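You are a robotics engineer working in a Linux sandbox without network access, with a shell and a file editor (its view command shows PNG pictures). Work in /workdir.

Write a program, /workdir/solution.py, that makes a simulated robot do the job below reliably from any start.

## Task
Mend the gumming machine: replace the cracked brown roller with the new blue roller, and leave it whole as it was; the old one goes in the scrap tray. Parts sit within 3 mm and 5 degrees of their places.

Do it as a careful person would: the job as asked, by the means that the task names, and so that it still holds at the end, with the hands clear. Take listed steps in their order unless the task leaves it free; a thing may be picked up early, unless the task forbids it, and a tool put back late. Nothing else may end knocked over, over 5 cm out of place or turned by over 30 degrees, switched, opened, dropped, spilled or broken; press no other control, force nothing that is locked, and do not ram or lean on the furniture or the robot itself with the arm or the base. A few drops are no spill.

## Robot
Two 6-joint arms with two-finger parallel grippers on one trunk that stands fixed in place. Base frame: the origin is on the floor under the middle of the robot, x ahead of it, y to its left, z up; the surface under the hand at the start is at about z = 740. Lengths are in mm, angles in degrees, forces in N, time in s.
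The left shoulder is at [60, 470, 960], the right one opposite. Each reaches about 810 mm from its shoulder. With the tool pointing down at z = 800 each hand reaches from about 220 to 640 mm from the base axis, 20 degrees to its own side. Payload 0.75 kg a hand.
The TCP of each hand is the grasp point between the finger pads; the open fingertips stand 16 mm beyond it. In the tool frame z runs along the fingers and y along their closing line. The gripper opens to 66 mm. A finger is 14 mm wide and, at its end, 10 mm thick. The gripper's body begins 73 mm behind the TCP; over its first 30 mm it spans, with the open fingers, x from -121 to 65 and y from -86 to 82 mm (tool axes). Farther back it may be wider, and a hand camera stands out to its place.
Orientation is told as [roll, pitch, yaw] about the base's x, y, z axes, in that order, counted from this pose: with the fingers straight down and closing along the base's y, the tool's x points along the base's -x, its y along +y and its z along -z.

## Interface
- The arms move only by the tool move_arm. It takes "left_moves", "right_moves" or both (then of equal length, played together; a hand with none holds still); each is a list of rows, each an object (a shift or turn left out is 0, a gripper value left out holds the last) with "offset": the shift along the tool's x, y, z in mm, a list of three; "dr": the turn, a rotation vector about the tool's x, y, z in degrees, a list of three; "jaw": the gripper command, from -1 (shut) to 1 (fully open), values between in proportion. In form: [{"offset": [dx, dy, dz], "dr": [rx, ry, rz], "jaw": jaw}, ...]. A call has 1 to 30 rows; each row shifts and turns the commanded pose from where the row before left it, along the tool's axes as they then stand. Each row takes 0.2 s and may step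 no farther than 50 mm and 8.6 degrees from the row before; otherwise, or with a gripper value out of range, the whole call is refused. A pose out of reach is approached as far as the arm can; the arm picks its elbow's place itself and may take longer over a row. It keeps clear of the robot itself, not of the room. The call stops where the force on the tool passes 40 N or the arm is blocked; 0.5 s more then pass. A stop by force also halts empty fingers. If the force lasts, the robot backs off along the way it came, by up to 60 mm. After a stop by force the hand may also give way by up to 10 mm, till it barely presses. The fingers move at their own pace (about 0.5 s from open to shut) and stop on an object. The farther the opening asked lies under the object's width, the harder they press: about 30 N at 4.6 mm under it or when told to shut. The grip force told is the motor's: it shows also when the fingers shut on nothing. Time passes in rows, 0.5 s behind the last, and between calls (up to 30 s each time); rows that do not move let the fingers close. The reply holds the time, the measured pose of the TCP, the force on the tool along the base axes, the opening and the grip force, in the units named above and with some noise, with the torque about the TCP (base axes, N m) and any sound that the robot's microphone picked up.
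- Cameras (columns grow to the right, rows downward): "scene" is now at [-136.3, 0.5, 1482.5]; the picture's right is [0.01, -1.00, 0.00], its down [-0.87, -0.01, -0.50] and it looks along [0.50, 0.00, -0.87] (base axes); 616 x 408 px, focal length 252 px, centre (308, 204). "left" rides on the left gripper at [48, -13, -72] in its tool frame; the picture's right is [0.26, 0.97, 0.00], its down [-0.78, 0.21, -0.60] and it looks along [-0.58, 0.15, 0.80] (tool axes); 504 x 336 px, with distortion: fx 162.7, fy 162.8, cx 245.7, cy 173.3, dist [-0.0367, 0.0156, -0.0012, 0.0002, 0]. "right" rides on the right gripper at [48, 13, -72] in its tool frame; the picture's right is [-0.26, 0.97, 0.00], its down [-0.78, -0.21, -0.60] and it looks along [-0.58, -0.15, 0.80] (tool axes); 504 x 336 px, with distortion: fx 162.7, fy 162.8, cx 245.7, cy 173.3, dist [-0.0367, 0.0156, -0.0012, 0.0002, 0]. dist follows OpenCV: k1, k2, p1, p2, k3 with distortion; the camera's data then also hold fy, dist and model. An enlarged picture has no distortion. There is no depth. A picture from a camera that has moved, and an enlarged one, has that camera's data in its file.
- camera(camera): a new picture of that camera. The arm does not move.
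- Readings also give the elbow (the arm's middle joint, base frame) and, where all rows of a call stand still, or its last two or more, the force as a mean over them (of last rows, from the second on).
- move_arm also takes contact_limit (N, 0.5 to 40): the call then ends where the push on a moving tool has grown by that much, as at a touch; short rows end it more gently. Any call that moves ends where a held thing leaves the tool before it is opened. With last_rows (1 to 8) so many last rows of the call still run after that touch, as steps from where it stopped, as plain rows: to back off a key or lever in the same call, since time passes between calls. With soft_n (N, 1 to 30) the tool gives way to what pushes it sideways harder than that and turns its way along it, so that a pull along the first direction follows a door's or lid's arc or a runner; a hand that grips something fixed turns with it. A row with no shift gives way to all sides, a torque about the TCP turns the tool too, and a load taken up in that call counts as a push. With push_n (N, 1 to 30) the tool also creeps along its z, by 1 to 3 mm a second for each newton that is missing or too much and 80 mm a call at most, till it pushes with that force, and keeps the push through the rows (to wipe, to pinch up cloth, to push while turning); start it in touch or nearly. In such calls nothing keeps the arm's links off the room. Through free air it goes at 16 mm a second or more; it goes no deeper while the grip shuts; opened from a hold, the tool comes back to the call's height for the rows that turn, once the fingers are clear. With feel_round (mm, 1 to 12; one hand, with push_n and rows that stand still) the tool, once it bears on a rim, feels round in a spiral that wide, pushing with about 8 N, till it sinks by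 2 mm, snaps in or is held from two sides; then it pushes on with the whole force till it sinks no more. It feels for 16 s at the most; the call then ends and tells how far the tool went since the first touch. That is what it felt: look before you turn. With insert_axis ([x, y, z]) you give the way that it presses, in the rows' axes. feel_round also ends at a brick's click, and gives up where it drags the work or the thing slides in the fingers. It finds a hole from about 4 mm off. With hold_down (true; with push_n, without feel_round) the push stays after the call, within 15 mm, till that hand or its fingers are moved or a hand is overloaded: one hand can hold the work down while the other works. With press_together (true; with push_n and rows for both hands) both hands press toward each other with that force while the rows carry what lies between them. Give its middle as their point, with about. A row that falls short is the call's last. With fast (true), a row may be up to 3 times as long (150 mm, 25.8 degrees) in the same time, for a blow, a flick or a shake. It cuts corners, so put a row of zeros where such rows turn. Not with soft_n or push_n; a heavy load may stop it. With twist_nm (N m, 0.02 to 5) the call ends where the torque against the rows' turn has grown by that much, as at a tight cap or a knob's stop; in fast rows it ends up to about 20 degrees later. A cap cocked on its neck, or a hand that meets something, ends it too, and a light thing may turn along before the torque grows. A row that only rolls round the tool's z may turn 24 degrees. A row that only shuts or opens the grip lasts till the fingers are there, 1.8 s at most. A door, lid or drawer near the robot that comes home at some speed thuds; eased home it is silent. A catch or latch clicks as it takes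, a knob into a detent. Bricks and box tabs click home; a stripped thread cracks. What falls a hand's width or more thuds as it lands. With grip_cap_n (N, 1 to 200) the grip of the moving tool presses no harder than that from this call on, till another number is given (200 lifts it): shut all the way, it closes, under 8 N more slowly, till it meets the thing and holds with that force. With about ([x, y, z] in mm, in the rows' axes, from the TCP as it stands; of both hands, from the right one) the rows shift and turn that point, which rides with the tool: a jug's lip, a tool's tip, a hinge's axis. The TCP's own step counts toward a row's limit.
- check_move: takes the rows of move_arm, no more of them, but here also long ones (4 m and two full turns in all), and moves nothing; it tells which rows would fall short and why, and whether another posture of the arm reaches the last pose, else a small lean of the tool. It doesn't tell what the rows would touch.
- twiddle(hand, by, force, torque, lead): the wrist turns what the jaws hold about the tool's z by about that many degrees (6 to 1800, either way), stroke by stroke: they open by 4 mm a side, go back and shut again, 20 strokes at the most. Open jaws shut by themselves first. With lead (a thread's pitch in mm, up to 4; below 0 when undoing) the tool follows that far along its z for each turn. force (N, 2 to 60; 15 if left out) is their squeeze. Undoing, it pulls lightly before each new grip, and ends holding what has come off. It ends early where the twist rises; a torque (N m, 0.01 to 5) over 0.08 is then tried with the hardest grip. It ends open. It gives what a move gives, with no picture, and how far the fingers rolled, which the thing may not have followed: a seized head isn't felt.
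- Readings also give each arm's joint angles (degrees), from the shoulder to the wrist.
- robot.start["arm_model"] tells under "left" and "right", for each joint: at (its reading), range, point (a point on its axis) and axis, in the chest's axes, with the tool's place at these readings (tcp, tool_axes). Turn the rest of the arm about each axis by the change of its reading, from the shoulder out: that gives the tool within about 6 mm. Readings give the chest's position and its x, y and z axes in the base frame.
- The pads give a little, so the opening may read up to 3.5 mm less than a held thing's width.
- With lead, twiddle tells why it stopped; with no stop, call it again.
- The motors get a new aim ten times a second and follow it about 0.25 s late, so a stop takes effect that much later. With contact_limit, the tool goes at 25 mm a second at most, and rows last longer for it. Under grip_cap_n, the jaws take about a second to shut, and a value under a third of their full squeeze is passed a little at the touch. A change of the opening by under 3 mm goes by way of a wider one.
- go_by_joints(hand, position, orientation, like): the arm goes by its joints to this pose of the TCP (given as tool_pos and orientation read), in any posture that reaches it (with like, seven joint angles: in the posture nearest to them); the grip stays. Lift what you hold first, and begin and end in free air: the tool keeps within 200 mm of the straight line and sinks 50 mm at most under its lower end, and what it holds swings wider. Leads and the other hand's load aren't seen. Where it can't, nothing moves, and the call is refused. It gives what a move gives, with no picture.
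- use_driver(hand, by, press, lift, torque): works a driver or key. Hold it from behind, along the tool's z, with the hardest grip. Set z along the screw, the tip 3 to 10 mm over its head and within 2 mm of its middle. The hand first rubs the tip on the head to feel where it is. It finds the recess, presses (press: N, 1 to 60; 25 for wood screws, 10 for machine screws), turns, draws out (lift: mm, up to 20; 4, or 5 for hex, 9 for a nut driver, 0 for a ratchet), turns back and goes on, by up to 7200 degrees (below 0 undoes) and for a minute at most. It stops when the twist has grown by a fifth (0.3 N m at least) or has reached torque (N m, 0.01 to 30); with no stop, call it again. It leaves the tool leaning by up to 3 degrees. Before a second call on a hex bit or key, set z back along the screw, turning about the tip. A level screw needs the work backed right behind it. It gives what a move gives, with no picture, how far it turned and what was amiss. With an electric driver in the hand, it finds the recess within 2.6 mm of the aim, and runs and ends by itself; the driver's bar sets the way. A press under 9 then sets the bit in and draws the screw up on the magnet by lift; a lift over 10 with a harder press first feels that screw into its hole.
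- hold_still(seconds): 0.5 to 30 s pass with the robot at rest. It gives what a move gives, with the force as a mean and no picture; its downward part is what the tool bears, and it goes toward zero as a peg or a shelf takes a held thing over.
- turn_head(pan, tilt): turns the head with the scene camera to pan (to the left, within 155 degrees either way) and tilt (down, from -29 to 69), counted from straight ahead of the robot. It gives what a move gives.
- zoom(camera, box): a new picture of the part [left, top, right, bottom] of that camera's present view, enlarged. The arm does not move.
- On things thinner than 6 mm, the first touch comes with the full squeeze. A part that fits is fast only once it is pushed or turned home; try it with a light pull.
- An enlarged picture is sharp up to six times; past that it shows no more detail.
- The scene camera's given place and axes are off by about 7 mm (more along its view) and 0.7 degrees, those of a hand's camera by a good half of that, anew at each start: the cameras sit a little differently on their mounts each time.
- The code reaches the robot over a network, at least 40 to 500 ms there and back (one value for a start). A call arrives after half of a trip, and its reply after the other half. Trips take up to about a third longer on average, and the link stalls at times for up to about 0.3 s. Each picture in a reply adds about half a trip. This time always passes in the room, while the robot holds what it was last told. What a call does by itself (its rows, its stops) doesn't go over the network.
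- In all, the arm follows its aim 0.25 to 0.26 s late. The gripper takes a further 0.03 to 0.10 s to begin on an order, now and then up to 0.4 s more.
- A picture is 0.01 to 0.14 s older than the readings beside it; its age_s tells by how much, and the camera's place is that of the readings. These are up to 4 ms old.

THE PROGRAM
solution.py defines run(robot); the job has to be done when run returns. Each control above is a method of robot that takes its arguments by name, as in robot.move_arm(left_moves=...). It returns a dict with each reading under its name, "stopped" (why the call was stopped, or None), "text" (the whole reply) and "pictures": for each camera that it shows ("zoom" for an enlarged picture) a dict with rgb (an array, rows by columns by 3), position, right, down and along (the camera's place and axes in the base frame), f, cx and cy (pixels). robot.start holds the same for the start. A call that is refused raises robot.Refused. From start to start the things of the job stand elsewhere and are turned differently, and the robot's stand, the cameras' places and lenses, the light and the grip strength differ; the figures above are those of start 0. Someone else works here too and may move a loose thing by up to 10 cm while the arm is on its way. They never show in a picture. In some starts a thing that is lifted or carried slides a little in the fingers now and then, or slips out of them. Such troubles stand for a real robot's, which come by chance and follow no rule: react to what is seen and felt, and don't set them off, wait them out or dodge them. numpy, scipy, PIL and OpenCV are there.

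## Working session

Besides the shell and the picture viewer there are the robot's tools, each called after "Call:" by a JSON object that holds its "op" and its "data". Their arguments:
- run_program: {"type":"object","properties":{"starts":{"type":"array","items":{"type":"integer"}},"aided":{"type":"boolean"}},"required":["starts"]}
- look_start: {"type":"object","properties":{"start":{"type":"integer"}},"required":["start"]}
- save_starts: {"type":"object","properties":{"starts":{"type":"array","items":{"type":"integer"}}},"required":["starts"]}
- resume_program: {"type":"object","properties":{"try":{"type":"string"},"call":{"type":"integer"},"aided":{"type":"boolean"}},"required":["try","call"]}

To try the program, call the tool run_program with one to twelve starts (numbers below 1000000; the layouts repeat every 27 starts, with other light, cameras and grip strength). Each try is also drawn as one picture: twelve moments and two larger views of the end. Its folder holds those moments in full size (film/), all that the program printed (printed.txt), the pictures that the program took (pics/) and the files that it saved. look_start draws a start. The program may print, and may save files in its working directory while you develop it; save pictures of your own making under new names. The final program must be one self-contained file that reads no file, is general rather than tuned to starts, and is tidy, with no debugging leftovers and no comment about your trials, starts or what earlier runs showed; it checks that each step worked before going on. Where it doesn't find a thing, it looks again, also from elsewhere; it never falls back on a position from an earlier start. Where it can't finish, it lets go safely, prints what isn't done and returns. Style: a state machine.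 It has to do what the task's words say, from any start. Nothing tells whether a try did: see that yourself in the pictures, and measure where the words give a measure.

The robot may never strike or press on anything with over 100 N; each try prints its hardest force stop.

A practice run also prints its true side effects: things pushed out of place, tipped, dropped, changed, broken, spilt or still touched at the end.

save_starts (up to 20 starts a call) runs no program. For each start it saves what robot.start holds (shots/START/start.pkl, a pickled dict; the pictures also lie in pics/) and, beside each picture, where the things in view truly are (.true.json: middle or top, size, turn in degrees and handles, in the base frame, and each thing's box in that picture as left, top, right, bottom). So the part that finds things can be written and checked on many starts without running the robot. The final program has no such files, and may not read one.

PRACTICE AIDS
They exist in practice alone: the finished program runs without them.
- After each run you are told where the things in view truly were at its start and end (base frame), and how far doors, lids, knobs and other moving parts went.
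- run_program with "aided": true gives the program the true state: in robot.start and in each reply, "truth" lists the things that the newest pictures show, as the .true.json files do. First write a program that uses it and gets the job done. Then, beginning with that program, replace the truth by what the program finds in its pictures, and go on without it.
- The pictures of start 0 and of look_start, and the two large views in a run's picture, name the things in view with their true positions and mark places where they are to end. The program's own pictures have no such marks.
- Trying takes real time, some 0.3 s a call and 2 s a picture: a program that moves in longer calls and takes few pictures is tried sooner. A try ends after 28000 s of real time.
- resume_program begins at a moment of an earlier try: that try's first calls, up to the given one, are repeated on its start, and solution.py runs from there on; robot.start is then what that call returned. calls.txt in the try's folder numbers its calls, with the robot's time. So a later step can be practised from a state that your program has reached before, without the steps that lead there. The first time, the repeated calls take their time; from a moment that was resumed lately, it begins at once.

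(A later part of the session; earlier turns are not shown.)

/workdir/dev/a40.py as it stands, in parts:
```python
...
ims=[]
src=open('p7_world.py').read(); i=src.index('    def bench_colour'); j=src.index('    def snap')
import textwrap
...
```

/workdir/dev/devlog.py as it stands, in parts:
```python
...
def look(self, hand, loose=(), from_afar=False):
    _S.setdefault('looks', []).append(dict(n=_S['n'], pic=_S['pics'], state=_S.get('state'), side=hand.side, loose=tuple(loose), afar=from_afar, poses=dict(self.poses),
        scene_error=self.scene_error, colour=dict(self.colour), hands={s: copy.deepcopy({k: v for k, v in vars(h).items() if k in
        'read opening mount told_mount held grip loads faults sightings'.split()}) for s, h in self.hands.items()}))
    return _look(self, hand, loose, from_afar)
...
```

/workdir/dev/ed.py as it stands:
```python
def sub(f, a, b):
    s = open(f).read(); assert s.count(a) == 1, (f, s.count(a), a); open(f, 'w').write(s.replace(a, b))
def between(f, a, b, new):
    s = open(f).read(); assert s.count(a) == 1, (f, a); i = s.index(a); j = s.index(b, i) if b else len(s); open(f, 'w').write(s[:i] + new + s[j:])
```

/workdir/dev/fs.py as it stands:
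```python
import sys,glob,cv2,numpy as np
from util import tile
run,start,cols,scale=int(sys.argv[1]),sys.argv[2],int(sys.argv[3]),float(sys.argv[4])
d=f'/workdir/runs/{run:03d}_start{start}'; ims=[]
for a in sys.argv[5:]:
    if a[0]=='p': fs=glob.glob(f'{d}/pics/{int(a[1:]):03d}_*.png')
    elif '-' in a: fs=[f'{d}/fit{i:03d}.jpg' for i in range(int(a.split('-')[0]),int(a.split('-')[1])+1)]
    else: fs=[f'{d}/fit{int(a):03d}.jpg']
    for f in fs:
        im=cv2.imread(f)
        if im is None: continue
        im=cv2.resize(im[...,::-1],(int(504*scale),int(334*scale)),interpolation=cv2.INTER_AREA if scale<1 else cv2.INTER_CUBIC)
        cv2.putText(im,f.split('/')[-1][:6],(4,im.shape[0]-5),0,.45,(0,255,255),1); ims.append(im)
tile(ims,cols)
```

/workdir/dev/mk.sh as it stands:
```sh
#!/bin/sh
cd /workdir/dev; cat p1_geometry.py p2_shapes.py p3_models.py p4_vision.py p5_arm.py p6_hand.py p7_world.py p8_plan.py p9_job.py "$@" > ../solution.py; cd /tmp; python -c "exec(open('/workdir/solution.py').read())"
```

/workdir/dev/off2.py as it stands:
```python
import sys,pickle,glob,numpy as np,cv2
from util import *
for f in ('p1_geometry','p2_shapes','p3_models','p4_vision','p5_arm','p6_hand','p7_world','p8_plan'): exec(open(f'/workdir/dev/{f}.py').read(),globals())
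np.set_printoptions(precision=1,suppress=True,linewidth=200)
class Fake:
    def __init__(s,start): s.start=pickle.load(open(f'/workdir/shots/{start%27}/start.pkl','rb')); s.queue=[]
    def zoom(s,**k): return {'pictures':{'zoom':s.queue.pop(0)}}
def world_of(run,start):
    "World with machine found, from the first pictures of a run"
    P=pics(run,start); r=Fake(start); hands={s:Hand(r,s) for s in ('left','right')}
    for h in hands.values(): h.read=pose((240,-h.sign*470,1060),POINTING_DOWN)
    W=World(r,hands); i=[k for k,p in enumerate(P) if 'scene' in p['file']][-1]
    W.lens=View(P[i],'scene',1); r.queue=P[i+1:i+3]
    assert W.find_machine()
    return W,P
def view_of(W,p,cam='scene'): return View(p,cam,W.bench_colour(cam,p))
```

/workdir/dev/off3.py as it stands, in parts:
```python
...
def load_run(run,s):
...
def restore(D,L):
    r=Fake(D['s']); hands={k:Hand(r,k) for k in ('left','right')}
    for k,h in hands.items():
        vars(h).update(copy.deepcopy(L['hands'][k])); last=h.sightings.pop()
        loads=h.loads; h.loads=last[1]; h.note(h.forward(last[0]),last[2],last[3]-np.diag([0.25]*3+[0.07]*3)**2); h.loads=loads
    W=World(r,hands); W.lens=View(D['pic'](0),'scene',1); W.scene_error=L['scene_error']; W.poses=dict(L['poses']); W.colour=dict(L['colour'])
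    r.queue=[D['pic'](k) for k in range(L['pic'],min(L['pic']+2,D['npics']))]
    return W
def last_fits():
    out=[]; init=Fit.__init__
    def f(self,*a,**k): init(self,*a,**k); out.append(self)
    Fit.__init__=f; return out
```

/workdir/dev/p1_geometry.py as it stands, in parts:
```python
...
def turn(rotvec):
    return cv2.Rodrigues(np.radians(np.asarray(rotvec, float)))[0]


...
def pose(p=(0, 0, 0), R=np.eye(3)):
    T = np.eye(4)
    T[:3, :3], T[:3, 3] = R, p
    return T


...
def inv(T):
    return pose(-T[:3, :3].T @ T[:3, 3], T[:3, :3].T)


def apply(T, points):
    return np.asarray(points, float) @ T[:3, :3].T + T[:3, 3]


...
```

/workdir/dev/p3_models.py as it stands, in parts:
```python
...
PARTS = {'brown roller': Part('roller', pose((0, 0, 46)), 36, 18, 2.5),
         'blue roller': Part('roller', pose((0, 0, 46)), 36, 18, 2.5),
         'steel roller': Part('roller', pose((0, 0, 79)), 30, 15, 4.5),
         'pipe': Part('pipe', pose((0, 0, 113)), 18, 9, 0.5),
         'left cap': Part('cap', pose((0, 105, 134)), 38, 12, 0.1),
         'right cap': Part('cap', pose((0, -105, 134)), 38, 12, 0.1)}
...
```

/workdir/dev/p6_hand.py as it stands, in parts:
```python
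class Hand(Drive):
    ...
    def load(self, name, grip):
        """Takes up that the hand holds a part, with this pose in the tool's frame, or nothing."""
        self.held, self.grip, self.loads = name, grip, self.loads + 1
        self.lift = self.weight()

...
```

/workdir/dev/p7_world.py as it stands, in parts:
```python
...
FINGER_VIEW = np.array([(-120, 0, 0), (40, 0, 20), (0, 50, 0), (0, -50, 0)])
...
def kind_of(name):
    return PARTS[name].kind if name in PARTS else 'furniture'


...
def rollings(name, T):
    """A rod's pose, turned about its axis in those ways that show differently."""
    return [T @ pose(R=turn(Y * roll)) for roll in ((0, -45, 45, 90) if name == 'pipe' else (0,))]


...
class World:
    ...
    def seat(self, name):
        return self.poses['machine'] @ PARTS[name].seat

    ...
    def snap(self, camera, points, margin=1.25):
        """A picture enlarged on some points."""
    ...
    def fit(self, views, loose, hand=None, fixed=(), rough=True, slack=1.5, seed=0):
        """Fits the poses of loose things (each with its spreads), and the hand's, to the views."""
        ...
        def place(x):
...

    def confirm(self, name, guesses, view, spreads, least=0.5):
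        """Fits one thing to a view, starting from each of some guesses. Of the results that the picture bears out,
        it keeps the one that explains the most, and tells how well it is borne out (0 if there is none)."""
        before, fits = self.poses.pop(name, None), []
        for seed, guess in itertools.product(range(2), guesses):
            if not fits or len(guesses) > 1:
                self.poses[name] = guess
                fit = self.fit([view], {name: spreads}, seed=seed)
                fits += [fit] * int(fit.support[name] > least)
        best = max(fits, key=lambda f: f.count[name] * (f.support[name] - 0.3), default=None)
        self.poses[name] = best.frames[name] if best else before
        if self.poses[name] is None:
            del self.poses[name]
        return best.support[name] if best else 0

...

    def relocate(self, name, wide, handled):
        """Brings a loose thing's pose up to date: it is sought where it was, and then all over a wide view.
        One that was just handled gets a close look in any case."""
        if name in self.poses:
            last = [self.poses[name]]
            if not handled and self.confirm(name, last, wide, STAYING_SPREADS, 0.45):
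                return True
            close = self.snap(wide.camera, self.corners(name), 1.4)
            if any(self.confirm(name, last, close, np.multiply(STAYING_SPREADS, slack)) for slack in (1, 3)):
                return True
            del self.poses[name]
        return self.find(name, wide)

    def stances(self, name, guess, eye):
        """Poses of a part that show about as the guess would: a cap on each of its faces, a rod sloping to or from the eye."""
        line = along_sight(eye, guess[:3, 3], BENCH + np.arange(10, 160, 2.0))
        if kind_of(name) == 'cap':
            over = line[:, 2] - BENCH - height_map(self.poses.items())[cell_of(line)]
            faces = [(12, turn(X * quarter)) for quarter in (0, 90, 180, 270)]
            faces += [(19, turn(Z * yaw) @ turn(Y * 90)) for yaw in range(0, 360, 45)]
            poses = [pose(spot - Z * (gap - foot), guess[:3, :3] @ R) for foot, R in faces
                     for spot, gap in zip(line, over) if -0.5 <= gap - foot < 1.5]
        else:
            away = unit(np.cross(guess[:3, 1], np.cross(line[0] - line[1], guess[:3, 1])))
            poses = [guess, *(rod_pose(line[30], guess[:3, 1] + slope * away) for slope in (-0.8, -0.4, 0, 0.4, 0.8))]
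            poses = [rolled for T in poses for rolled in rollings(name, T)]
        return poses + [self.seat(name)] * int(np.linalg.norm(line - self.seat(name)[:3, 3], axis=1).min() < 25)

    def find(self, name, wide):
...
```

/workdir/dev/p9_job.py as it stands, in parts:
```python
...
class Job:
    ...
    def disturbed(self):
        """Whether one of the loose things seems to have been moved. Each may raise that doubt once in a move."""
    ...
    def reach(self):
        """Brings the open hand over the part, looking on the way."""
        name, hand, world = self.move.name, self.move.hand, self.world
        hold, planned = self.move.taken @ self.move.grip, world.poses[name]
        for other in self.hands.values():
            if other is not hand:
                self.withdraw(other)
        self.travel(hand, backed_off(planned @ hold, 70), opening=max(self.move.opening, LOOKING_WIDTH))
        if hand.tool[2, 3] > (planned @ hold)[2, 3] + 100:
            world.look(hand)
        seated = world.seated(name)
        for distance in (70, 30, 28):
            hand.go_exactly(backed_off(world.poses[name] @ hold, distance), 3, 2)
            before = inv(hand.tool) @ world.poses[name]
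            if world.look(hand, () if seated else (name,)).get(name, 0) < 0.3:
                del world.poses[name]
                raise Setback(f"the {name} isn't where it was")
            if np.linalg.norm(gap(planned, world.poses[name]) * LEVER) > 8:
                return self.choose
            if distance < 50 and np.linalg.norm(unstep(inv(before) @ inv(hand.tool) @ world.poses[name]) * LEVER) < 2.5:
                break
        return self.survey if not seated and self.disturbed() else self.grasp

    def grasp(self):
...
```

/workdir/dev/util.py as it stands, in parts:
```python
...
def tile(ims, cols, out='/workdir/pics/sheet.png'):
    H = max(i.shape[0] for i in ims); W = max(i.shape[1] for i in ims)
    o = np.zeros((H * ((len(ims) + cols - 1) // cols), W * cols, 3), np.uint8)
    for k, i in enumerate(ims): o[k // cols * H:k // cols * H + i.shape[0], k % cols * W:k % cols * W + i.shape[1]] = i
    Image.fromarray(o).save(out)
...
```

View /workdir/pics/sheet.png

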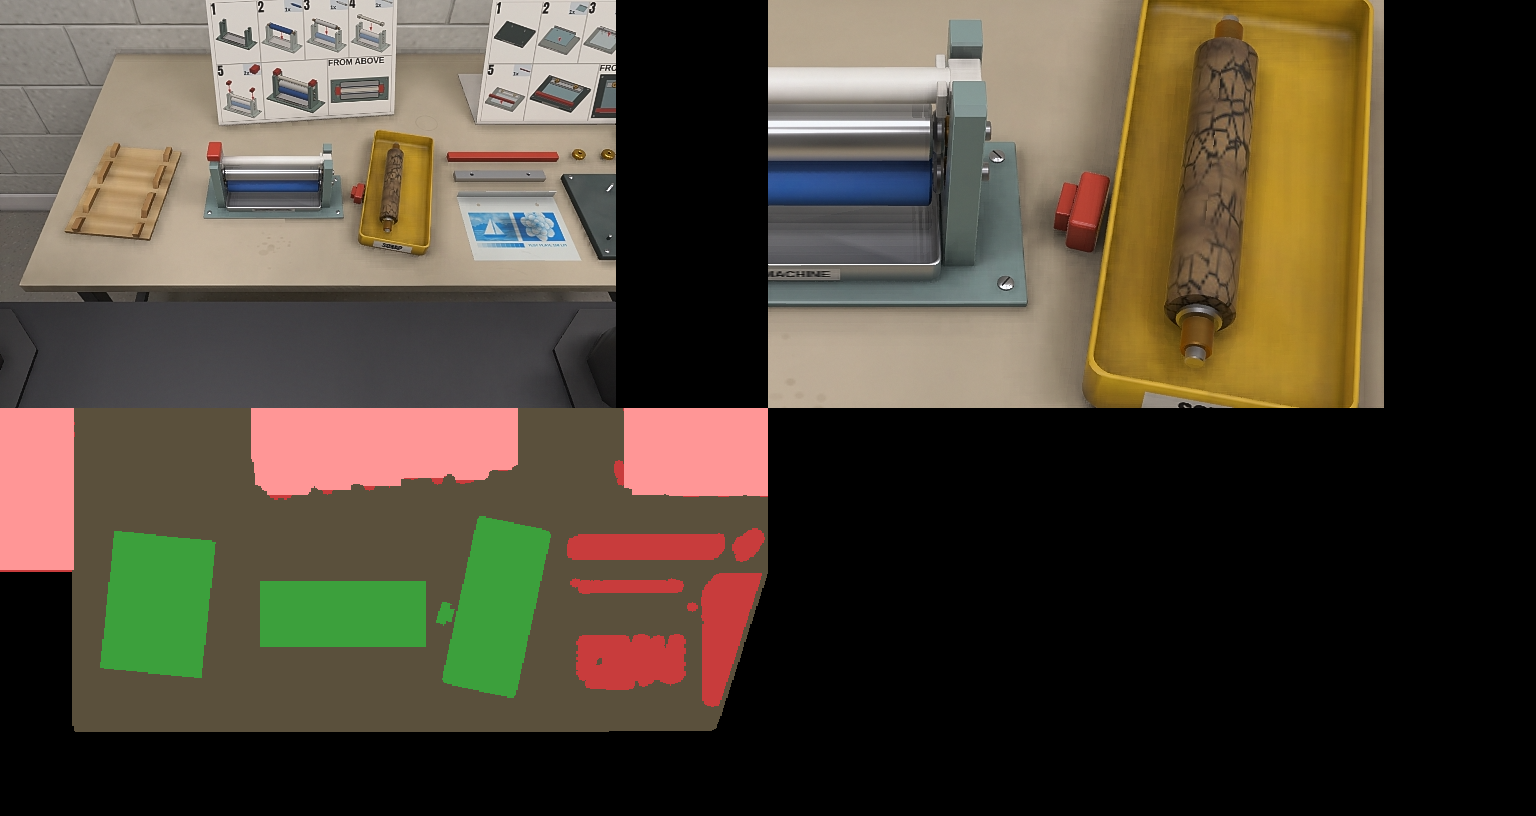

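```bash
cd /workdir/dev; grep -nE "pipe" ../runs/020_start29/log.txt | grep -E "tilt" | cut -c1-200 | awk 'NR%6==1' | head -20; cat ../runs/020_start29/printed.txt | tail -5; ls ../runs/020_start29
```

```text
156:128   fit [47] pipe sc 0.54 pip0.55/83 x [ 1.6  4.9  0.6  0.3 -6.1  0.3] err[  92.4    5.5 -103.4    0.2] tilt 6/71 0.3s
162:128   fit [53] pipe sc 0.64 pip0.65/87 x [-2.9 -7.4  0.6 -0.3 -3.9 -5.7] err[ 39.1  -2.7 -44.3  23.4] tilt 47/71 0.3s
168:128   fit [59] pipe sc 0.61 pip0.63/70 x [ 0.5 -3.   0.6  0.6 -1.3  0.6] err[ 37.4   1.9 -42.4   0.5] tilt 1/71 0.3s
174:128   fit [65] pipe sc 0.68 pip0.70/68 x [ 0.7 -5.8  0.7  0.1  0.7 -0.5] err[ 36.4  -0.8 -41.3 -15.4] tilt 47/71 0.3s
180:128   fit [71] pipe sc 0.59 pip0.59/138 x [ 0.3 -0.2 -1.3 -1.5 -0.9 -1.4] err[ 0.3 -0.2 -1.3 -1.4] tilt 1/71 0.3s
186:128   fit [77] pipe sc 0.46 pip0.47/106 x [  0.8  14.6  -1.5  -2.6 -14.4   0.6] err[ 32.2  17.3 -36.7  25.9] tilt 61/71 0.3s
192:128   fit [83] pipe sc 0.57 pip0.59/78 x [-1.   1.   0.1  2.5  0.5 -3. ] err[ 36.8   5.6 -41.7  12.1] tilt 91/71 0.3s
198:128   fit [89] pipe sc 0.60 pip0.62/80 x [ 0.8  2.5  0.  -0.4 -9.3 -0.1] err[ 38.1   7.2 -43.2 -15.4] tilt 56/71 0.3s
204:128   fit [95] pipe sc 0.42 pip0.43/112 x [  0.8 -19.5   2.   -1.5   3.2   1.6] err[ 30.3 -11.6 -34.6 -26.4] tilt 93/71 0.3s
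297:198   fit [120] pipe sc 0.75 pip0.77/60 x [-0.9  0.1  0. ] err[ 1.8 -0.1 -5.  -0.1] tilt 0/90 0.1s
418:288   fit [155] pipe sc 0.75 pip0.78/60 x [-0.   0.1 -0. ] err[ 1.8 -0.2 -5.  -0.1] tilt 0/90 0.1s
553:390   fit [203] pipe sc 0.76 pip0.78/60 x [-0.1 -0.  -0. ] err[ 1.7 -0.1 -5.  -0.1] tilt 0/90 0.1s
649:478   fit [227] pipe sc 0.92 pip0.93/173 x [ 0.5 -4.6 -1.6  1.2  2.2  3.7] err[ 0.1 -0.4 -1.6  0.5] tilt 2/177 0.3s
655:478   fit [233] pipe sc 0.69 pip0.70/133 x [ 1.9 -7.7 -1.5 -1.7 10.8 10. ] err[-33.6  -0.1  54.8  28.2] tilt 60/177 0.3s
661:478   fit [239] pipe sc 0.57 pip0.58/166 x [  0.6  -1.9  -2.6 -15.7  -3.1  -6.5] err[-34.3   3.   58.4 -10.3] tilt 15/177 0.4s
667:478   fit [245] pipe sc 0.62 pip0.63/132 x [  1.   -9.1  -1.4  -3.4  12.1 -13.6] err[-38.7  -3.1  62.3 -21.1] tilt 60/177 0.3s
673:478   fit [251] pipe sc 0.92 pip0.93/173 x [ 0.5 -4.6 -1.6  1.2  2.2  3.7] err[ 0.1 -0.4 -1.6  0.5] tilt 2/177 0.4s
679:478   fit [257] pipe sc 0.66 pip0.67/133 x [ 3.7 -2.2 -2.  -1.7 10.8  9.8] err[-33.2   5.5  56.4  28. ] tilt 60/177 0.3s
685:478   fit [263] pipe sc 0.59 pip0.59/169 x [ -0.5  -1.6  -2.  -15.4   3.3  -6.8] err[-35.3   3.5  59.   -9.7] tilt 15/177 0.3s
691:478   fit [269] pipe sc 0.61 pip0.62/133 x [  1.4  -6.3  -1.6  -3.2  12.  -10.9] err[-37.4  -0.9  61.  -19.2] tilt 60/177 0.3s
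carry: dropped on purpose
carry: dropped on purpose
lift: stopped in row 9 (right hand): the held thing left the tool; the commanded pose is now the measured one
The machine is whole again with the blue roller in it, and the brown one is in the scrap tray.
calls 730 cpu 269
calls.txt
film
film.png
fit000.jpg
fit001.jpg
fit002.jpg
fit003.jpg
fit004.jpg
fit005.jpg
fit006.jpg
fit007.jpg
fit008.jpg
fit009.jpg
fit010.jpg
fit011.jpg
fit012.jpg
fit013.jpg
fit014.jpg
fit015.jpg
fit016.jpg
fit017.jpg
fit018.jpg
fit019.jpg
fit020.jpg
fit021.jpg
fit022.jpg
fit023.jpg
fit024.jpg
fit025.jpg
fit026.jpg
fit027.jpg
fit028.jpg
fit029.jpg
fit030.jpg
fit031.jpg
fit032.jpg
fit033.jpg
fit034.jpg
fit035.jpg
fit036.jpg
fit037.jpg
fit038.jpg
fit039.jpg
fit040.jpg
fit041.jpg
fit042.jpg
fit043.jpg
fit044.jpg
fit045.jpg
fit046.jpg
fit047.jpg
fit048.jpg
fit049.jpg
fit050.jpg
fit051.jpg
fit052.jpg
fit053.jpg
fit054.jpg
fit055.jpg
fit056.jpg
fit057.jpg
fit058.jpg
fit059.jpg
fit060.jpg
fit061.jpg
fit062.jpg
fit063.jpg
fit064.jpg
fit065.jpg
fit066.jpg
fit067.jpg
fit068.jpg
fit069.jpg
fit070.jpg
fit071.jpg
fit072.jpg
fit073.jpg
fit074.jpg
fit075.jpg
fit076.jpg
fit077.jpg
fit078.jpg
fit079.jpg
fit080.jpg
fit081.jpg
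fit082.jpg
fit083.jpg
fit084.jpg
fit085.jpg
fit086.jpg
fit087.jpg
fit088.jpg
fit089.jpg
fit090.jpg
fit091.jpg
fit092.jpg
fit093.jpg
fit094.jpg
fit095.jpg
fit096.jpg
fit097.jpg
fit098.jpg
fit099.jpg
fit100.jpg
fit101.jpg
fit102.jpg
fit103.jpg
fit104.jpg
fit105.jpg
fit106.jpg
fit107.jpg
fit108.jpg
fit109.jpg
fit110.jpg
fit111.jpg
fit112.jpg
fit113.jpg
fit114.jpg
fit115.jpg
fit116.jpg
fit117.jpg
fit118.jpg
fit119.jpg
fit120.jpg
fit121.jpg
fit122.jpg
fit123.jpg
fit124.jpg
fit125.jpg
fit126.jpg
fit127.jpg
fit128.jpg
fit129.jpg
fit130.jpg
fit131.jpg
fit132.jpg
fit133.jpg
fit134.jpg
fit135.jpg
fit136.jpg
fit137.jpg
fit138.jpg
fit139.jpg
fit140.jpg
fit141.jpg
fit142.jpg
fit143.jpg
fit144.jpg
fit145.jpg
fit146.jpg
fit147.jpg
fit148.jpg
fit149.jpg
fit150.jpg
fit151.jpg
fit152.jpg
fit153.jpg
fit154.jpg
fit155.jpg
fit156.jpg
fit157.jpg
fit158.jpg
fit159.jpg
fit160.jpg
fit161.jpg
fit162.jpg
fit163.jpg
fit164.jpg
fit165.jpg
fit166.jpg
fit167.jpg
fit168.jpg
fit169.jpg
fit170.jpg
fit171.jpg
fit172.jpg
fit173.jpg
fit174.jpg
fit175.jpg
fit176.jpg
fit177.jpg
fit178.jpg
fit179.jpg
fit180.jpg
fit181.jpg
fit182.jpg
fit183.jpg
fit184.jpg
fit185.jpg
fit186.jpg
fit187.jpg
fit188.jpg
fit189.jpg
fit190.jpg
fit191.jpg
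fit192.jpg
fit193.jpg
fit194.jpg
fit195.jpg
fit196.jpg
fit197.jpg
fit198.jpg
fit199.jpg
fit200.jpg
fit201.jpg
fit202.jpg
fit203.jpg
fit204.jpg
fit205.jpg
fit206.jpg
fit207.jpg
fit208.jpg
fit209.jpg
fit210.jpg
fit211.jpg
fit212.jpg
fit213.jpg
fit214.jpg
fit215.jpg
fit216.jpg
fit217.jpg
fit218.jpg
fit219.jpg
fit220.jpg
fit221.jpg
fit222.jpg
fit223.jpg
fit224.jpg
fit225.jpg
fit226.jpg
fit227.jpg
fit228.jpg
fit229.jpg
fit230.jpg
fit231.jpg
fit232.jpg
fit233.jpg
fit234.jpg
fit235.jpg
fit236.jpg
fit237.jpg
fit238.jpg
fit239.jpg
fit240.jpg
fit241.jpg
fit242.jpg
fit243.jpg
fit244.jpg
fit245.jpg
fit246.jpg
fit247.jpg
fit248.jpg
fit249.jpg
fit250.jpg
fit251.jpg
fit252.jpg
fit253.jpg
fit254.jpg
fit255.jpg
fit256.jpg
fit257.jpg
fit258.jpg
fit259.jpg
fit260.jpg
fit261.jpg
fit262.jpg
fit263.jpg
fit264.jpg
fit265.jpg
fit266.jpg
fit267.jpg
fit268.jpg
fit269.jpg
fit270.jpg
fit271.jpg
fit272.jpg
fit273.jpg
fit274.jpg
fit275.jpg
fit276.jpg
fit277.jpg
fit278.jpg
fit279.jpg
fit280.jpg
fit281.jpg
fit282.jpg
fit283.jpg
fit284.jpg
fit285.jpg
fit286.jpg
fit287.jpg
fit288.jpg
fit289.jpg
fit290.jpg
fit291.jpg
fit292.jpg
fit293.jpg
fit294.jpg
fit295.jpg
fit296.jpg
fit297.jpg
fit298.jpg
fit299.jpg
fit300.jpg
fit301.jpg
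fit302.jpg
fit303.jpg
fit304.jpg
fit305.jpg
fit306.jpg
fit307.jpg
fit308.jpg
fit309.jpg
fit310.jpg
fit311.jpg
fit312.jpg
fit313.jpg
fit314.jpg
fit315.jpg
fit316.jpg
fit317.jpg
fit318.jpg
fit319.jpg
fit320.jpg
fit321.jpg
fit322.jpg
fit323.jpg
fit324.jpg
fit325.jpg
fit326.jpg
fit327.jpg
fit328.jpg
fit329.jpg
fit330.jpg
fit331.jpg
fit332.jpg
fit333.jpg
fit334.jpg
fit335.jpg
fit336.jpg
fit337.jpg
fit338.jpg
fit339.jpg
fit340.jpg
fit341.jpg
fit342.jpg
fit343.jpg
fit344.jpg
fit345.jpg
fit346.jpg
fit347.jpg
fit348.jpg
fit349.jpg
fit350.jpg
fit351.jpg
fit352.jpg
fit353.jpg
fit354.jpg
fit355.jpg
fit356.jpg
fit357.jpg
fit358.jpg
fit359.jpg
fit360.jpg
fit361.jpg
fit362.jpg
fit363.jpg
fit364.jpg
fit365.jpg
fit366.jpg
fit367.jpg
fit368.jpg
fit369.jpg
fit370.jpg
fit371.jpg
log.pkl
log.txt
pics
printed.txt
solution.py
```

```bash
cd /workdir/dev; awk '$1>=470 && $1<=560' ../runs/020_start29/log.txt | grep -E "fit .* pipe sc|pose pipe" | cut -c1-120 | tail -12; python - <<'E'
import pickle,glob,json
D=pickle.load(open('/workdir/runs/020_start29/log.pkl','rb'))
for L in D['looks']:
    if 'pipe' in L['loose']: print(L['n'],L['pic']+3,L['state'],end=' | ')
E
```

```text
509   fit [295, 296] pipe sc 0.69 pip0.37/221 mac0.80/379 blu0.84/77 ste0.78/114 res0.89/64 x [ 0.5  0.7 -0.3  0.1  0.5 
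509   fit [297, 298] pipe sc 0.69 pip0.36/221 mac0.80/380 blu0.84/77 ste0.78/114 res0.89/64 x [ 0.4  0.4 -0.3  0.1  0.4 
509   fit [299, 300] pipe sc 0.70 pip0.38/221 mac0.80/379 blu0.84/77 ste0.78/114 res0.89/64 x [ 0.4  0.5 -0.3  0.1  0.4 
509   fit [301, 302] pipe sc 0.70 pip0.39/219 mac0.79/385 blu0.84/76 ste0.78/114 res0.87/65 x [ 0.3  0.4 -0.3  0.1  0.4 
518   fit [303, 304] pipe sc 0.73 pip0.46/210 mac0.84/349 blu0.81/77 ste0.76/110 res0.86/64 x [ 0.5  0.7 -0.1  0.   0.7 
518   fit [305, 306] pipe sc 0.74 pip0.50/208 mac0.84/349 blu0.81/77 ste0.76/110 res0.86/64 x [ 0.3  0.3 -0.   0.   0.5 
518   fit [307, 308] pipe sc 0.73 pip0.46/210 mac0.84/349 blu0.81/77 ste0.76/110 res0.86/64 x [ 0.5  0.7 -0.1  0.   0.7 
518   fit [309, 310] pipe sc 0.74 pip0.51/212 mac0.83/351 blu0.81/77 ste0.76/110 res0.86/64 x [ 0.2  0.2 -0.   0.   0.4 
527   fit [311, 312] pipe sc 0.75 pip0.54/205 mac0.83/344 blu0.80/76 ste0.80/112 res0.89/63 x [ 0.5  0.9 -0.8  0.2  0.3 
532   fit [313, 314] pipe sc 0.74 pip0.50/195 mac0.83/349 blu0.81/77 ste0.80/111 res0.88/64 x [ 0.6  0.7 -0.1 -0.1  0.2 
541   fit [315, 316] pipe sc 0.75 pip0.50/181 mac0.84/349 blu0.80/77 ste0.76/112 res0.88/66 x [-0.   0.9 -0.  -0.1  0.6 
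546   fit [317, 318] pipe sc 0.76 pip0.51/180 mac0.84/349 blu0.82/76 ste0.81/110 res0.88/67 x [ 0.4  0.8  0.   0.1  0.3 
149 32 carry | 454 80 reach | 456 81 reach | 457 82 reach | 483 88 reach | 485 89 reach | 489 91 reach | 491 92 reach | 507 94 carry | 516 96 align | 525 98 align | 530 100 align | 539 102 align | 544 104 align | 572 106 insert | 578 108 align | 586 110 align | 589 112 align | 598 114 align | 602 116 align | 
```

```bash
cd /workdir/dev; python fs.py 20 29 3 1.0 p32 p82 p89 p92 p94 p96 p95 p106 p112; awk '$1>=440 && $1<=620' ../runs/020_start29/log.txt | grep -E "^[0-9]+ ([A-Z]| move)|pose pipe" | cut -c1-150
```

```text
445 RELEASE ('steel roller', 'left')
448 SURVEY 
451   pose pipe [-119.2   32.     9. ] 0.1 err[ 1.8  0.  -5.  -0.1] tilt 0/90
451 CHOOSE 
451  move pipe right cost 1.8 take [-119.2   32.7   19.8   90.1    0.    16. ] put [  0.    0.7 123.8  90.1  -0.   16. ] 0.1s
451 REACH ('pipe', 'right')
459 GRASP ('pipe', 'right')
465 LIFT ('pipe', 'right')
470 STOP stopped in row 9 (right hand): the held thing left the tool; the commanded pose is now the measured one
470 SETBACK stopped in row 9 (right hand): the held thing left the tool; the commanded pose is now the measured one
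470 RECOVER ('pipe', 'right')
474 SURVEY 
478   pose pipe [-138.7   38.8    8.8] -12.0 err[-0.7 -0.2 -0.2 -0.1] tilt 0/177
478 CHOOSE 
478  move pipe right cost 2.1 take [-140.8   28.8   19.    78.     1.7    7.8] put [  0.  -10.1 123.2  90.1  -0.    8. ] 0.1s
478 REACH ('pipe', 'right')
486 CHOOSE 
486  move pipe right cost 2.2 take [-126.6   25.9   18.9   77.6    1.7    7.7] put [  0.  -10.1 123.2  90.1  -0.    8. ] 0.1s
486 REACH ('pipe', 'right')
493 GRASP ('pipe', 'right')
500 LIFT ('pipe', 'right')
505 CARRY ('pipe', 'right')
509 ALIGN ('pipe', 'right')
546 INSERT ('pipe', 'right')
574 ALIGN ('pipe', 'right')
604 INSERT ('pipe', 'right')
```

View /workdir/pics/sheet.png

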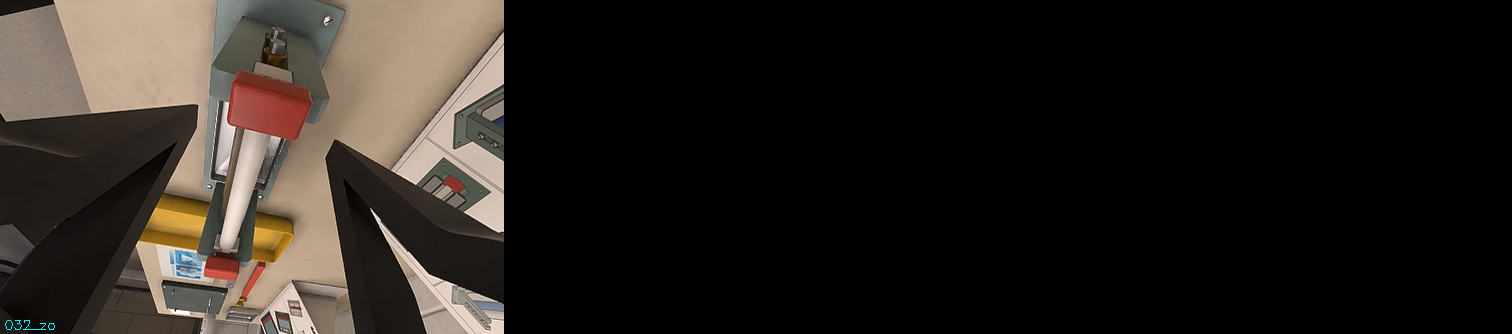

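```bash
cd /workdir/dev; ls ../runs/020_start29/pics | awk -F_ '$1>=450 && $1<=520' | grep png | tr '\n' ' '; python fs.py 20 29 3 1.0 p454 p457 p458 p489 p492 p493 p508 p509 p517
```

```text
450_zoom.png 451_zoom.png 460_zoom.png 461_zoom.png 494_zoom.png 495_zoom.png 497_zoom.png 499_zoom.png 501_zoom.png 502_zoom.png 503_zoom.png Traceback (most recent call last):
  File "/workdir/dev/fs.py", line 14, in <module>
    tile(ims,cols)
    ~~~~^^^^^^^^^^
  File "/workdir/dev/util.py", line 13, in tile
    H = max(i.shape[0] for i in ims); W = max(i.shape[1] for i in ims)
ValueError: max() iterable argument is empty
```

View /workdir/pics/sheet.png

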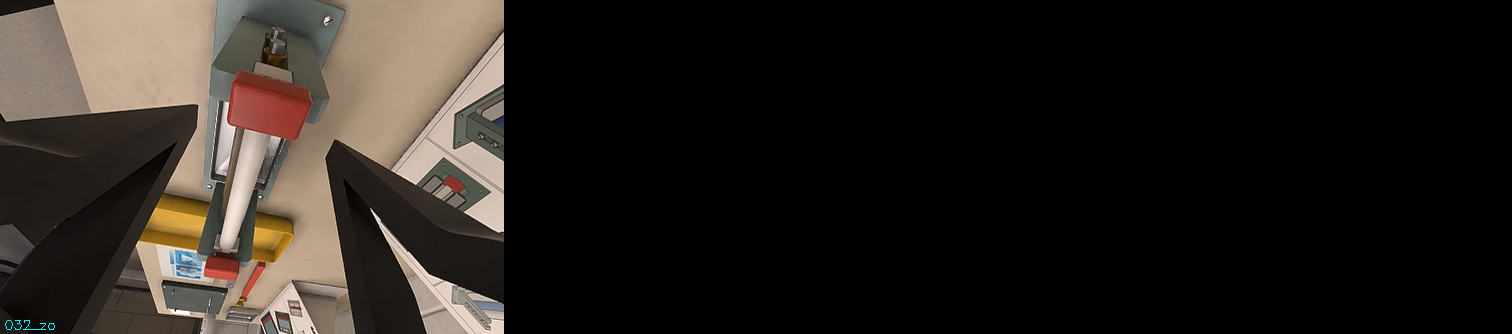

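```bash
cd /workdir/dev; cat > a46.py <<'E'
exec(open('off3.py').read())
D=load_run(20,29)
tile([D['pic'](k-3)['rgb'] for k in (32,33,81,82,89,92,94,95,96)],3)
E
python a46.py
```

```text
(no output)
```

View /workdir/pics/sheet.png

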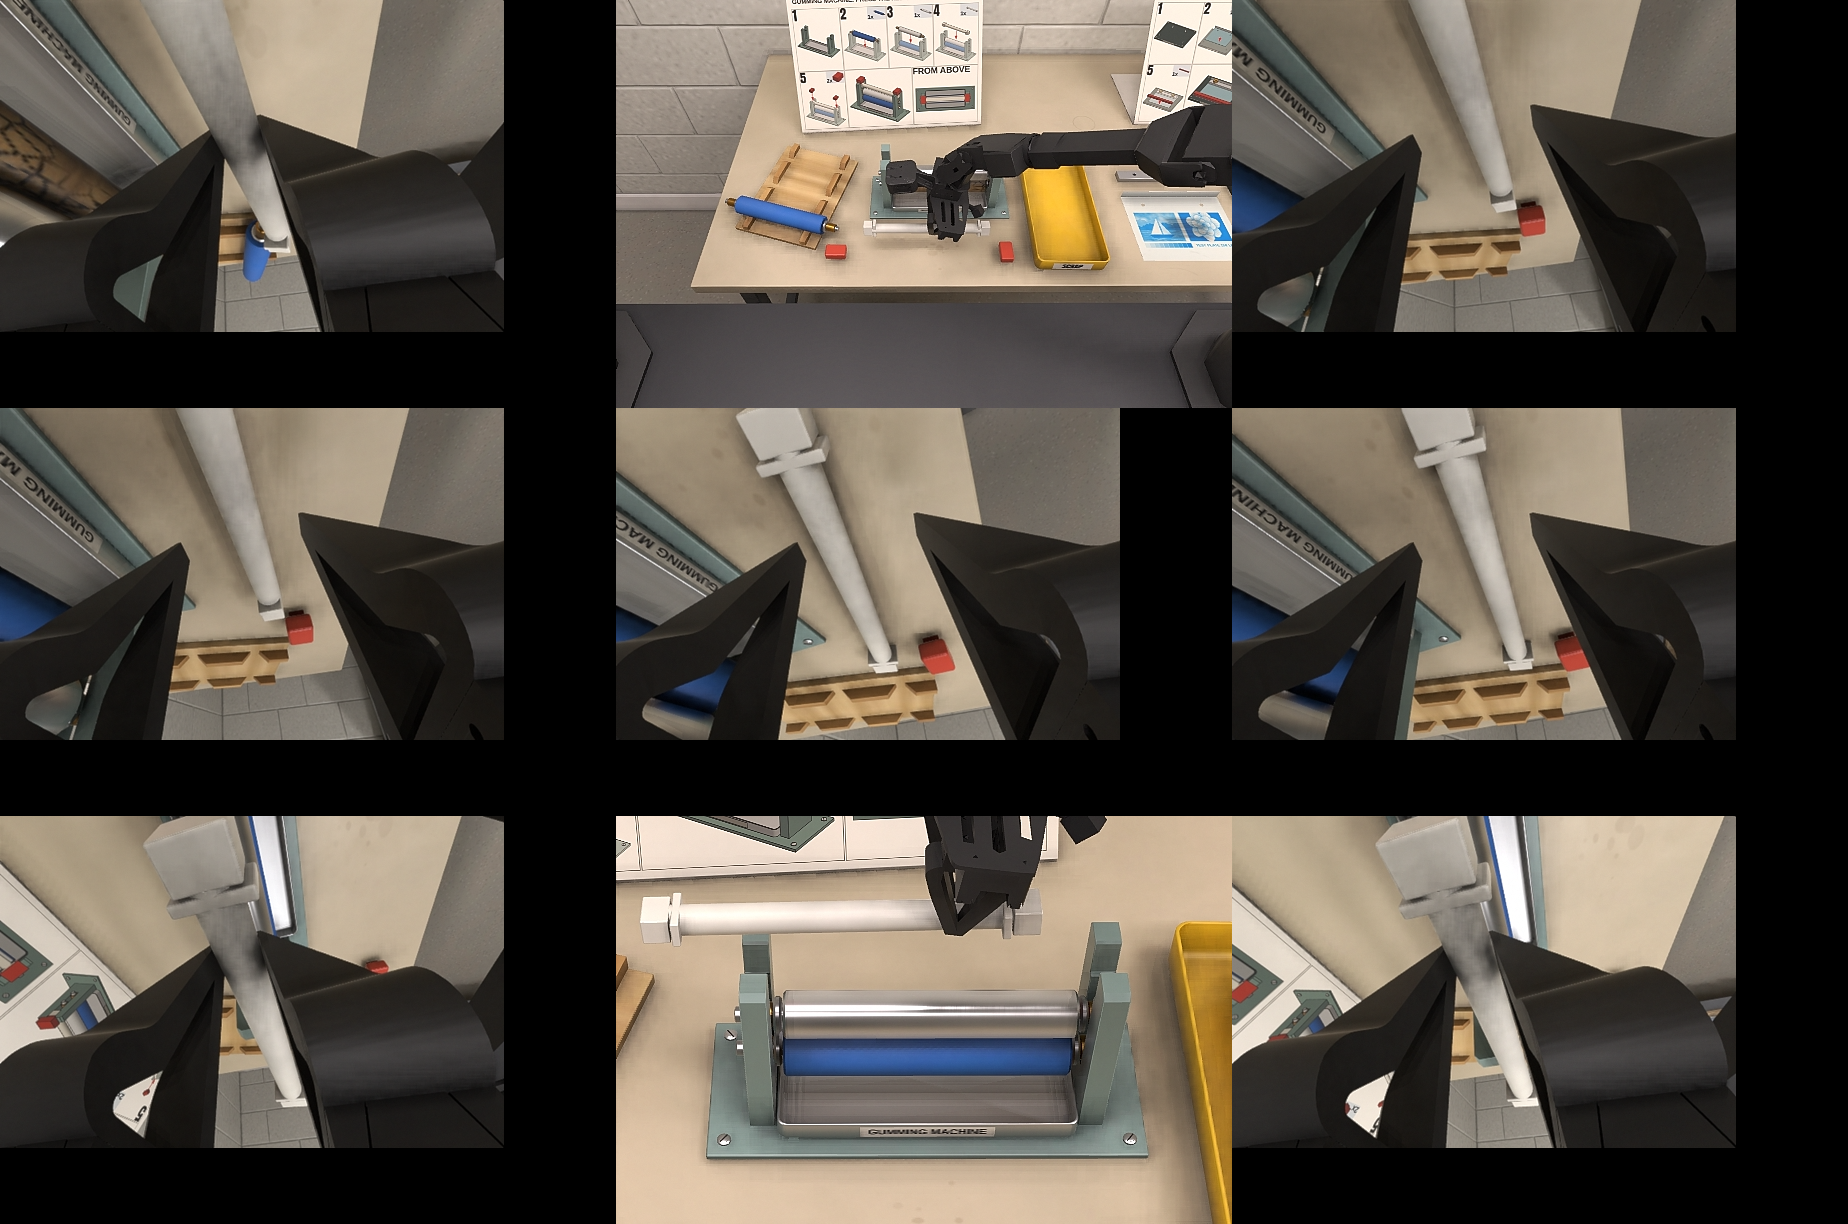

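```bash
cd /workdir/dev; awk '$1>=478 && $1<=493' ../runs/020_start29/log.txt | grep -vE "^478   fit" | cut -c1-230; python - <<'E'
import pickle,glob,numpy as np
for f in sorted(glob.glob('/workdir/runs/0[12][0-9]_start*/log.pkl')):
    try: D=pickle.load(open(f,'rb'))
    except Exception as e: continue
    if 'log' not in D: continue
    last={}
    for i,(n,kw,r) in enumerate(D['log']):
        for t in r.get('truth') or []:
            if t['name'] in('keeper cap',) or 'centre' not in t: continue
            c=np.array(t['centre'],float); k=t['name']
            if k in last and np.linalg.norm(c-last[k][0])>20 and abs(c[2]-last[k][0][2])<2 and c[2]<790 and i-last[k][1]<9:
                print(f.split('/')[-2],last[k][1],i,k,(c-last[k][0]).round(),t.get('yaw'),last[k][2])
            last[k]=(c,i,t.get('yaw'))
E
```

```text
478   pose brown roller [ -26.5 -226.4   22. ] -91.5 err[-0.5 -0.4  0.  -0.6]
478   pose blue roller [ 0.   0.7 46. ] -179.9 err[ 0.  -0.3  0.   0. ]
478   pose steel roller [-0.  -0.2 79. ] -179.9 err[-0.  -0.2  0.   0. ]
478   pose tray [ -24.5 -239.     0. ] -91.1 err[ 0.5 -1.  -0.2]
478   pose rest [  8.9 297.8   0. ] -16.2 err[ -0.1  -1.2 -10.   -0.4]
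478   pose pipe [-138.7   38.8    8.8] -12.0 err[-0.7 -0.2 -0.2 -0.1] tilt 0/177
478   pose left cap [-139.   196.2   12. ] -91.1 err[-1.   0.2  0.  -0.3]
478   pose right cap [-140.2 -119.9   12. ] -0.0 err[-0.2  0.1  0.  -0.2]
478 CHOOSE 
478  move pipe right cost 2.1 take [-140.8   28.8   19.    78.     1.7    7.8] put [  0.  -10.1 123.2  90.1  -0.    8. ] 0.1s
478 REACH ('pipe', 'right')
480   fit [285] machine sc 0.86 mac0.65/64 blu0.88/27 ste0.95/44 res0.92/141 x [ 0.1 -0.6  0.8 -0.3  0.3  0.1]  0.7s
482     nudge [-144.2   28.3   83.5] miss [-3.  -0.7 -5.2 -1.   0.3 -0.1] F [ 1.8  3.6 -1.9] lift 0.0 op 50.0
483     nudge [-143.1   27.5   83.6] miss [-1.8 -1.3 -4.9 -1.2 -0.1 -0.2] F [ 0.8  2.7 -2.1] lift 0.0 op 50.0
484   fit [286] pipe sc 0.88 pip0.95/81 mac0.85/65 blu0.82/12 ste0.00/4 res0.89/163 x [-0.4 -0.6  0.6 -0.1  0.1 -0.1 -0.2  0.  -0.6 -0.1 -0.1] err[-0.8 -0.2 -0.8 -0.3] tilt 0/177 0.9s
486   fit [287] pipe sc 0.76 pip0.66/87 mac0.79/47 blu0.13/4 res0.84/157 x [-0.7 -0.   0.2 -0.4  0.1 -0.2 14.7  0.1  0.6 -0.  -0.3] err[-12.4 -52.2  -0.3  -0.6] tilt 0/177 0.8s
486 CHOOSE 
486  move pipe right cost 2.2 take [-126.6   25.9   18.9   77.6    1.7    7.7] put [  0.  -10.1 123.2  90.1  -0.    8. ] 0.1s
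486 REACH ('pipe', 'right')
488   fit [288] machine sc 0.85 mac0.66/79 blu0.88/25 ste0.94/49 res0.92/140 x [ 0.1  0.6 -0.1 -0.3 -0.   0. ]  0.7s
490   fit [289] pipe sc 0.81 pip0.62/79 mac0.92/86 blu0.82/15 ste0.00/7 res0.88/160 x [-0.4  0.5  0.  -0.2  0.1 -0.2 -0.1 -0.4 -0.6 -0.1  0.1] err[-12.6 -52.6  -0.9  -0.5] tilt 0/177 1.0s
492   fit [290] pipe sc 0.73 pip0.58/86 mac0.88/73 blu0.70/5 res0.74/160 x [-0.1  0.5  0.1 -0.2  0.1 -0.   0.1  0.1 -0.1 -0.1 -0. ] err[-12.5 -52.5  -1.   -0.5] tilt 0/177 0.8s
493   fit [291] tray sc 0.62 tra0.64/59 x [-0.  -0.1  0. ] err[ 0.4 -0.9 -0.2] 0.1s
493   fit [292] rest sc 0.74 res0.75/161 x [ 0.  0. -0.] err[ -0.1  -1.2 -10.   -0.4] 0.2s
493   fit [293] left cap sc 0.66 lef0.76/13 x [ 0.1  0.  -0. ] err[-0.9  0.2  0.  -0.3] 0.1s
493   fit [294] right cap sc 0.55 rig0.63/12 x [-0.   0.1  0. ] err[-0.2  0.1  0.  -0.2] 0.1s
493 GRASP ('pipe', 'right')
019_start10 180 181 steel roller [-23.   0.   0.] -90.0 -90.0
020_start29 483 484 gum pipe [26. 49.  0.] -102.0 -102.0
020_start42 154 155 steel roller [-146.  -58.    0.] -68.0 -68.0
```

```bash
cd /workdir/dev; cat > a47.py <<'E'
exec(open('off3.py').read())
import os
F=last_fits()
def scan(W,name,view,shifts):
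    T=W.poses[name]; out=[]
    for s in shifts:
        W.poses[name]=T@pose(Y*s); f=W.fit([view],{name:(0.5,7,0,0,0,0.3)}); out.append((f.count[name]*(f.support[name]-0.3),(inv(T)@f.frames[name])[1,3]))
    W.poses[name]=T; return np.array(out)
for run,s in [(20,x) for x in (28,29,31,33,39,43)]+[(19,x) for x in (3,5,10,13)]:
    if not os.path.exists(f'/workdir/runs/{run:03d}_start{s}/log.pkl'): continue
    D=load_run(run,s); Ls=D['looks']
    for i,L in enumerate(Ls):
        if L['state']=='reach' and L['loose'] and kind_of(L['loose'][0])!='cap' and (i+1==len(Ls) or Ls[i+1]['state']!='reach'):
            W=restore(D,L); name=L['loose'][0]; h=W.hands[L['side']]; del F[:]
            sup=W.look(h,(name,)); view=F[0].views[0]
            o=scan(W,name,view,range(-80,81,20)); near=np.abs(o[:,1])<10
            print(run,s,L['n'],name,'%.2f'%sup.get(name,0),'near %.0f'%o[near,0].max(),'far %.0f at %.0f'%tuple(max(map(tuple,o[~near]))),o[:,0].round(),flush=True)
E
python a47.py
```

```text
20 28 237 brown roller 0.60 near 5 far 1 at -20 [ -0.  -0.   0.   1.   5.  -5. -14. -14. -10.]
20 28 287 blue roller 0.92 near 32 far 24 at -20 [-1.  6. 20. 24. 32. 32. 23. 19. 12.]
20 28 367 steel roller 0.56 near 16 far 7 at 38 [-7. -5.  1. 15. 16. 15.  7.  5.  3.]
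20 28 468 pipe 0.93 near 54 far 38 at -21 [18. 22. 38. 38. 54. 53. 23. 19. 13.]
20 29 286 blue roller 0.92 near 27 far 19 at -40 [ 6. 16. 19. 18. 27. 27. 27. 12.  5.]
20 29 388 steel roller 0.60 near 12 far 6 at 40 [-5. -4.  3. 12. 12. 12.  6.  6.  1.]
20 29 491 pipe 0.58 near 25 far 59 at 57 [ 6. 10. 15. 18. 25. 58. 59. 58. 57.]
20 31 254 blue roller 0.96 near 47 far 28 at -60 [21. 28. 27. 47. 46. 46. 15.  6. -2.]
20 31 294 blue roller 0.80 near 22 far 14 at 40 [ 0. 10. 13. 14. 21. 22. 14.  8.  3.]
20 31 367 steel roller 0.57 near 11 far 5 at 59 [-3.  0.  5.  4. 11.  4.  4.  5.  0.]
20 31 429 pipe 0.93 near 54 far 25 at -55 [17. 25. 52. 53. 54. 53. 24. 19.  5.]
20 33 254 blue roller 0.94 near 26 far 19 at 18 [17. 18. 18. 26. 25. 19. 12.  0. -8.]
20 33 324 blue roller 0.94 near 22 far 14 at -60 [ 1. 14. 13. 13. 22. 22. 22.  9.  5.]
20 33 395 steel roller 0.63 near 15 far 9 at 60 [-2. -0.  6. 14. 14. 15.  8.  9.  3.]
20 33 464 pipe 0.90 near 34 far 31 at -21 [ 9. 17. 24. 31. 34. 31. 27. 18. 11.]
20 39 239 blue roller 0.71 near 6 far 2 at -59 [  2.   2.   2.   2.   6.  -5. -10. -13. -11.]
20 39 281 blue roller 0.75 near 18 far 10 at -40 [ 1.  4. 10. 18. 18.  9. 10.  3. -5.]
20 39 366 steel roller 0.60 near 15 far 8 at 40 [-3.  5.  5. 11. 15. 13.  8.  3.  2.]
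20 39 434 pipe 0.91 near 44 far 28 at 21 [ 8. 14. 26. 43. 44. 28. 24. 16.  9.]
20 43 277 blue roller 0.93 near 19 far 12 at -60 [ 4. 12. 11. 11. 19. 19. 10. 11.  2.]
20 43 360 steel roller 0.88 near 34 far 24 at 40 [ 8. 15. 19. 33. 33. 34. 24. 21. 15.]
20 43 450 pipe 0.79 near 23 far 13 at 38 [-10.  -5.   1.   7.  18.  23.  13.  12.  10.]
19 10 250 blue roller 0.94 near 33 far 23 at -40 [ 4. 16. 23. 33. 33. 33. 19. 14.  8.]
19 10 353 steel roller 0.92 near 30 far 24 at 41 [11. 11. 20. 29. 30. 29. 24. 19. 14.]
19 10 413 pipe 0.91 near 42 far 32 at 15 [11. 18. 24. 42. 32. 31. 11.  6.  7.]
19 13 313 blue roller 0.57 near 7 far -1 at 60 [-3. -3. -1.  7.  7.  7. -1. -1. -7.]
19 13 396 steel roller 0.92 near 36 far 29 at 37 [ 6. 15. 22. 36. 36. 36. 29. 18. 18.]
19 13 451 pipe 0.93 near 57 far 40 at 16 [15. 17. 30. 56. 57. 57. 40. 21. 17.]
```

```bash
cd /workdir/dev; grep -n "\.distance(" p*.py; python - <<'E'
from ed import *
# rods moved along their axis
sub('p7_world.py','''    def relocate(self, name, wide, handled):''','''    def slid(self, name, hand):
        """A rod looks much the same when it is moved along its axis. Tells whether it was, and takes up its new place."""
        before, view = self.poses[name], self.snap(hand.side, apply(hand.tool, FINGER_VIEW))
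        self.confirm(name, [before @ pose(Y * shift) for shift in range(-90, 91, 30)], view, (0.5, 7, 0, 0, 0, 0.3), 0.3)
        if np.linalg.norm(self.poses[name][:3, 3] - before[:3, 3]) < 12:
            self.poses[name] = before
        return self.poses[name] is not before

    def relocate(self, name, wide, handled):''')
sub('p9_job.py','''        return self.survey if not seated and self.disturbed() else self.grasp
''','''        if not seated and kind_of(name) != 'cap' and name not in self.doubted and world.slid(name, hand):
            self.doubted.add(name)
            return self.choose
        return self.survey if not seated and self.disturbed() else self.grasp
''')
# stances
sub('p7_world.py','''            faces = [(12, turn(X * quarter)) for quarter in (0, 90, 180, 270)]
            faces += [(19, turn(Z * yaw) @ turn(Y * 90)) for yaw in range(0, 360, 45)]
''','''            faces = [(12, turn(X * tilt)) for tilt in (0, 58, 90, 180, -90, -58)]
            faces += [(foot, turn(Z * yaw) @ turn(Y * tilt)) for foot, tilt in ((16, 46), (19, 90)) for yaw in range(0, 360, 45)]
''')
sub('p7_world.py','''            poses = [rolled for T in poses for rolled in rollings(name, T)]
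        return poses + [self.seat(name)] * int(np.linalg.norm(line - self.seat(name)[:3, 3], axis=1).min() < 25)
''','''        poses += [self.seat(name)] * int(np.linalg.norm(line - self.seat(name)[:3, 3], axis=1).min() < 25)
        return [rolled for T in poses for rolled in rollings(name, T)]
''')
sub('p7_world.py','"""A rod\'s pose, turned about its axis in those ways that show differently."""','"""A part\'s pose, turned about its length in those ways that show differently."""')
# duplicates
sub('p7_world.py','''                fits += [fit] * int(fit.support[name] > least)
''','''                fits += [fit] * int(fit.support[name] > least and not self.taken_for_another(name, fit.frames[name], view))
''')
sub('p7_world.py','''    def confirm(self, name, guesses, view, spreads, least=0.5):''','''    def taken_for_another(self, name, T, view):
        """Whether a part with this pose would be where another part is, or be a roller without bushes outside the slots."""
        others = [inv(self.poses[other]) @ T for other in PARTS if other in self.poses and other != name]
        ...

    def confirm(self, name, guesses, view, spreads, least=0.5):''')
E
grep -n "def taken_for_another" -A4 p7_world.py
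```

```text
255:    def taken_for_another(self, name, T, view):
256-        """Whether a part with this pose would be where another part is, or be a roller without bushes outside the slots."""
257-        others = [inv(self.poses[other]) @ T for other in PARTS if other in self.poses and other != name]
258-        ...
259-
```

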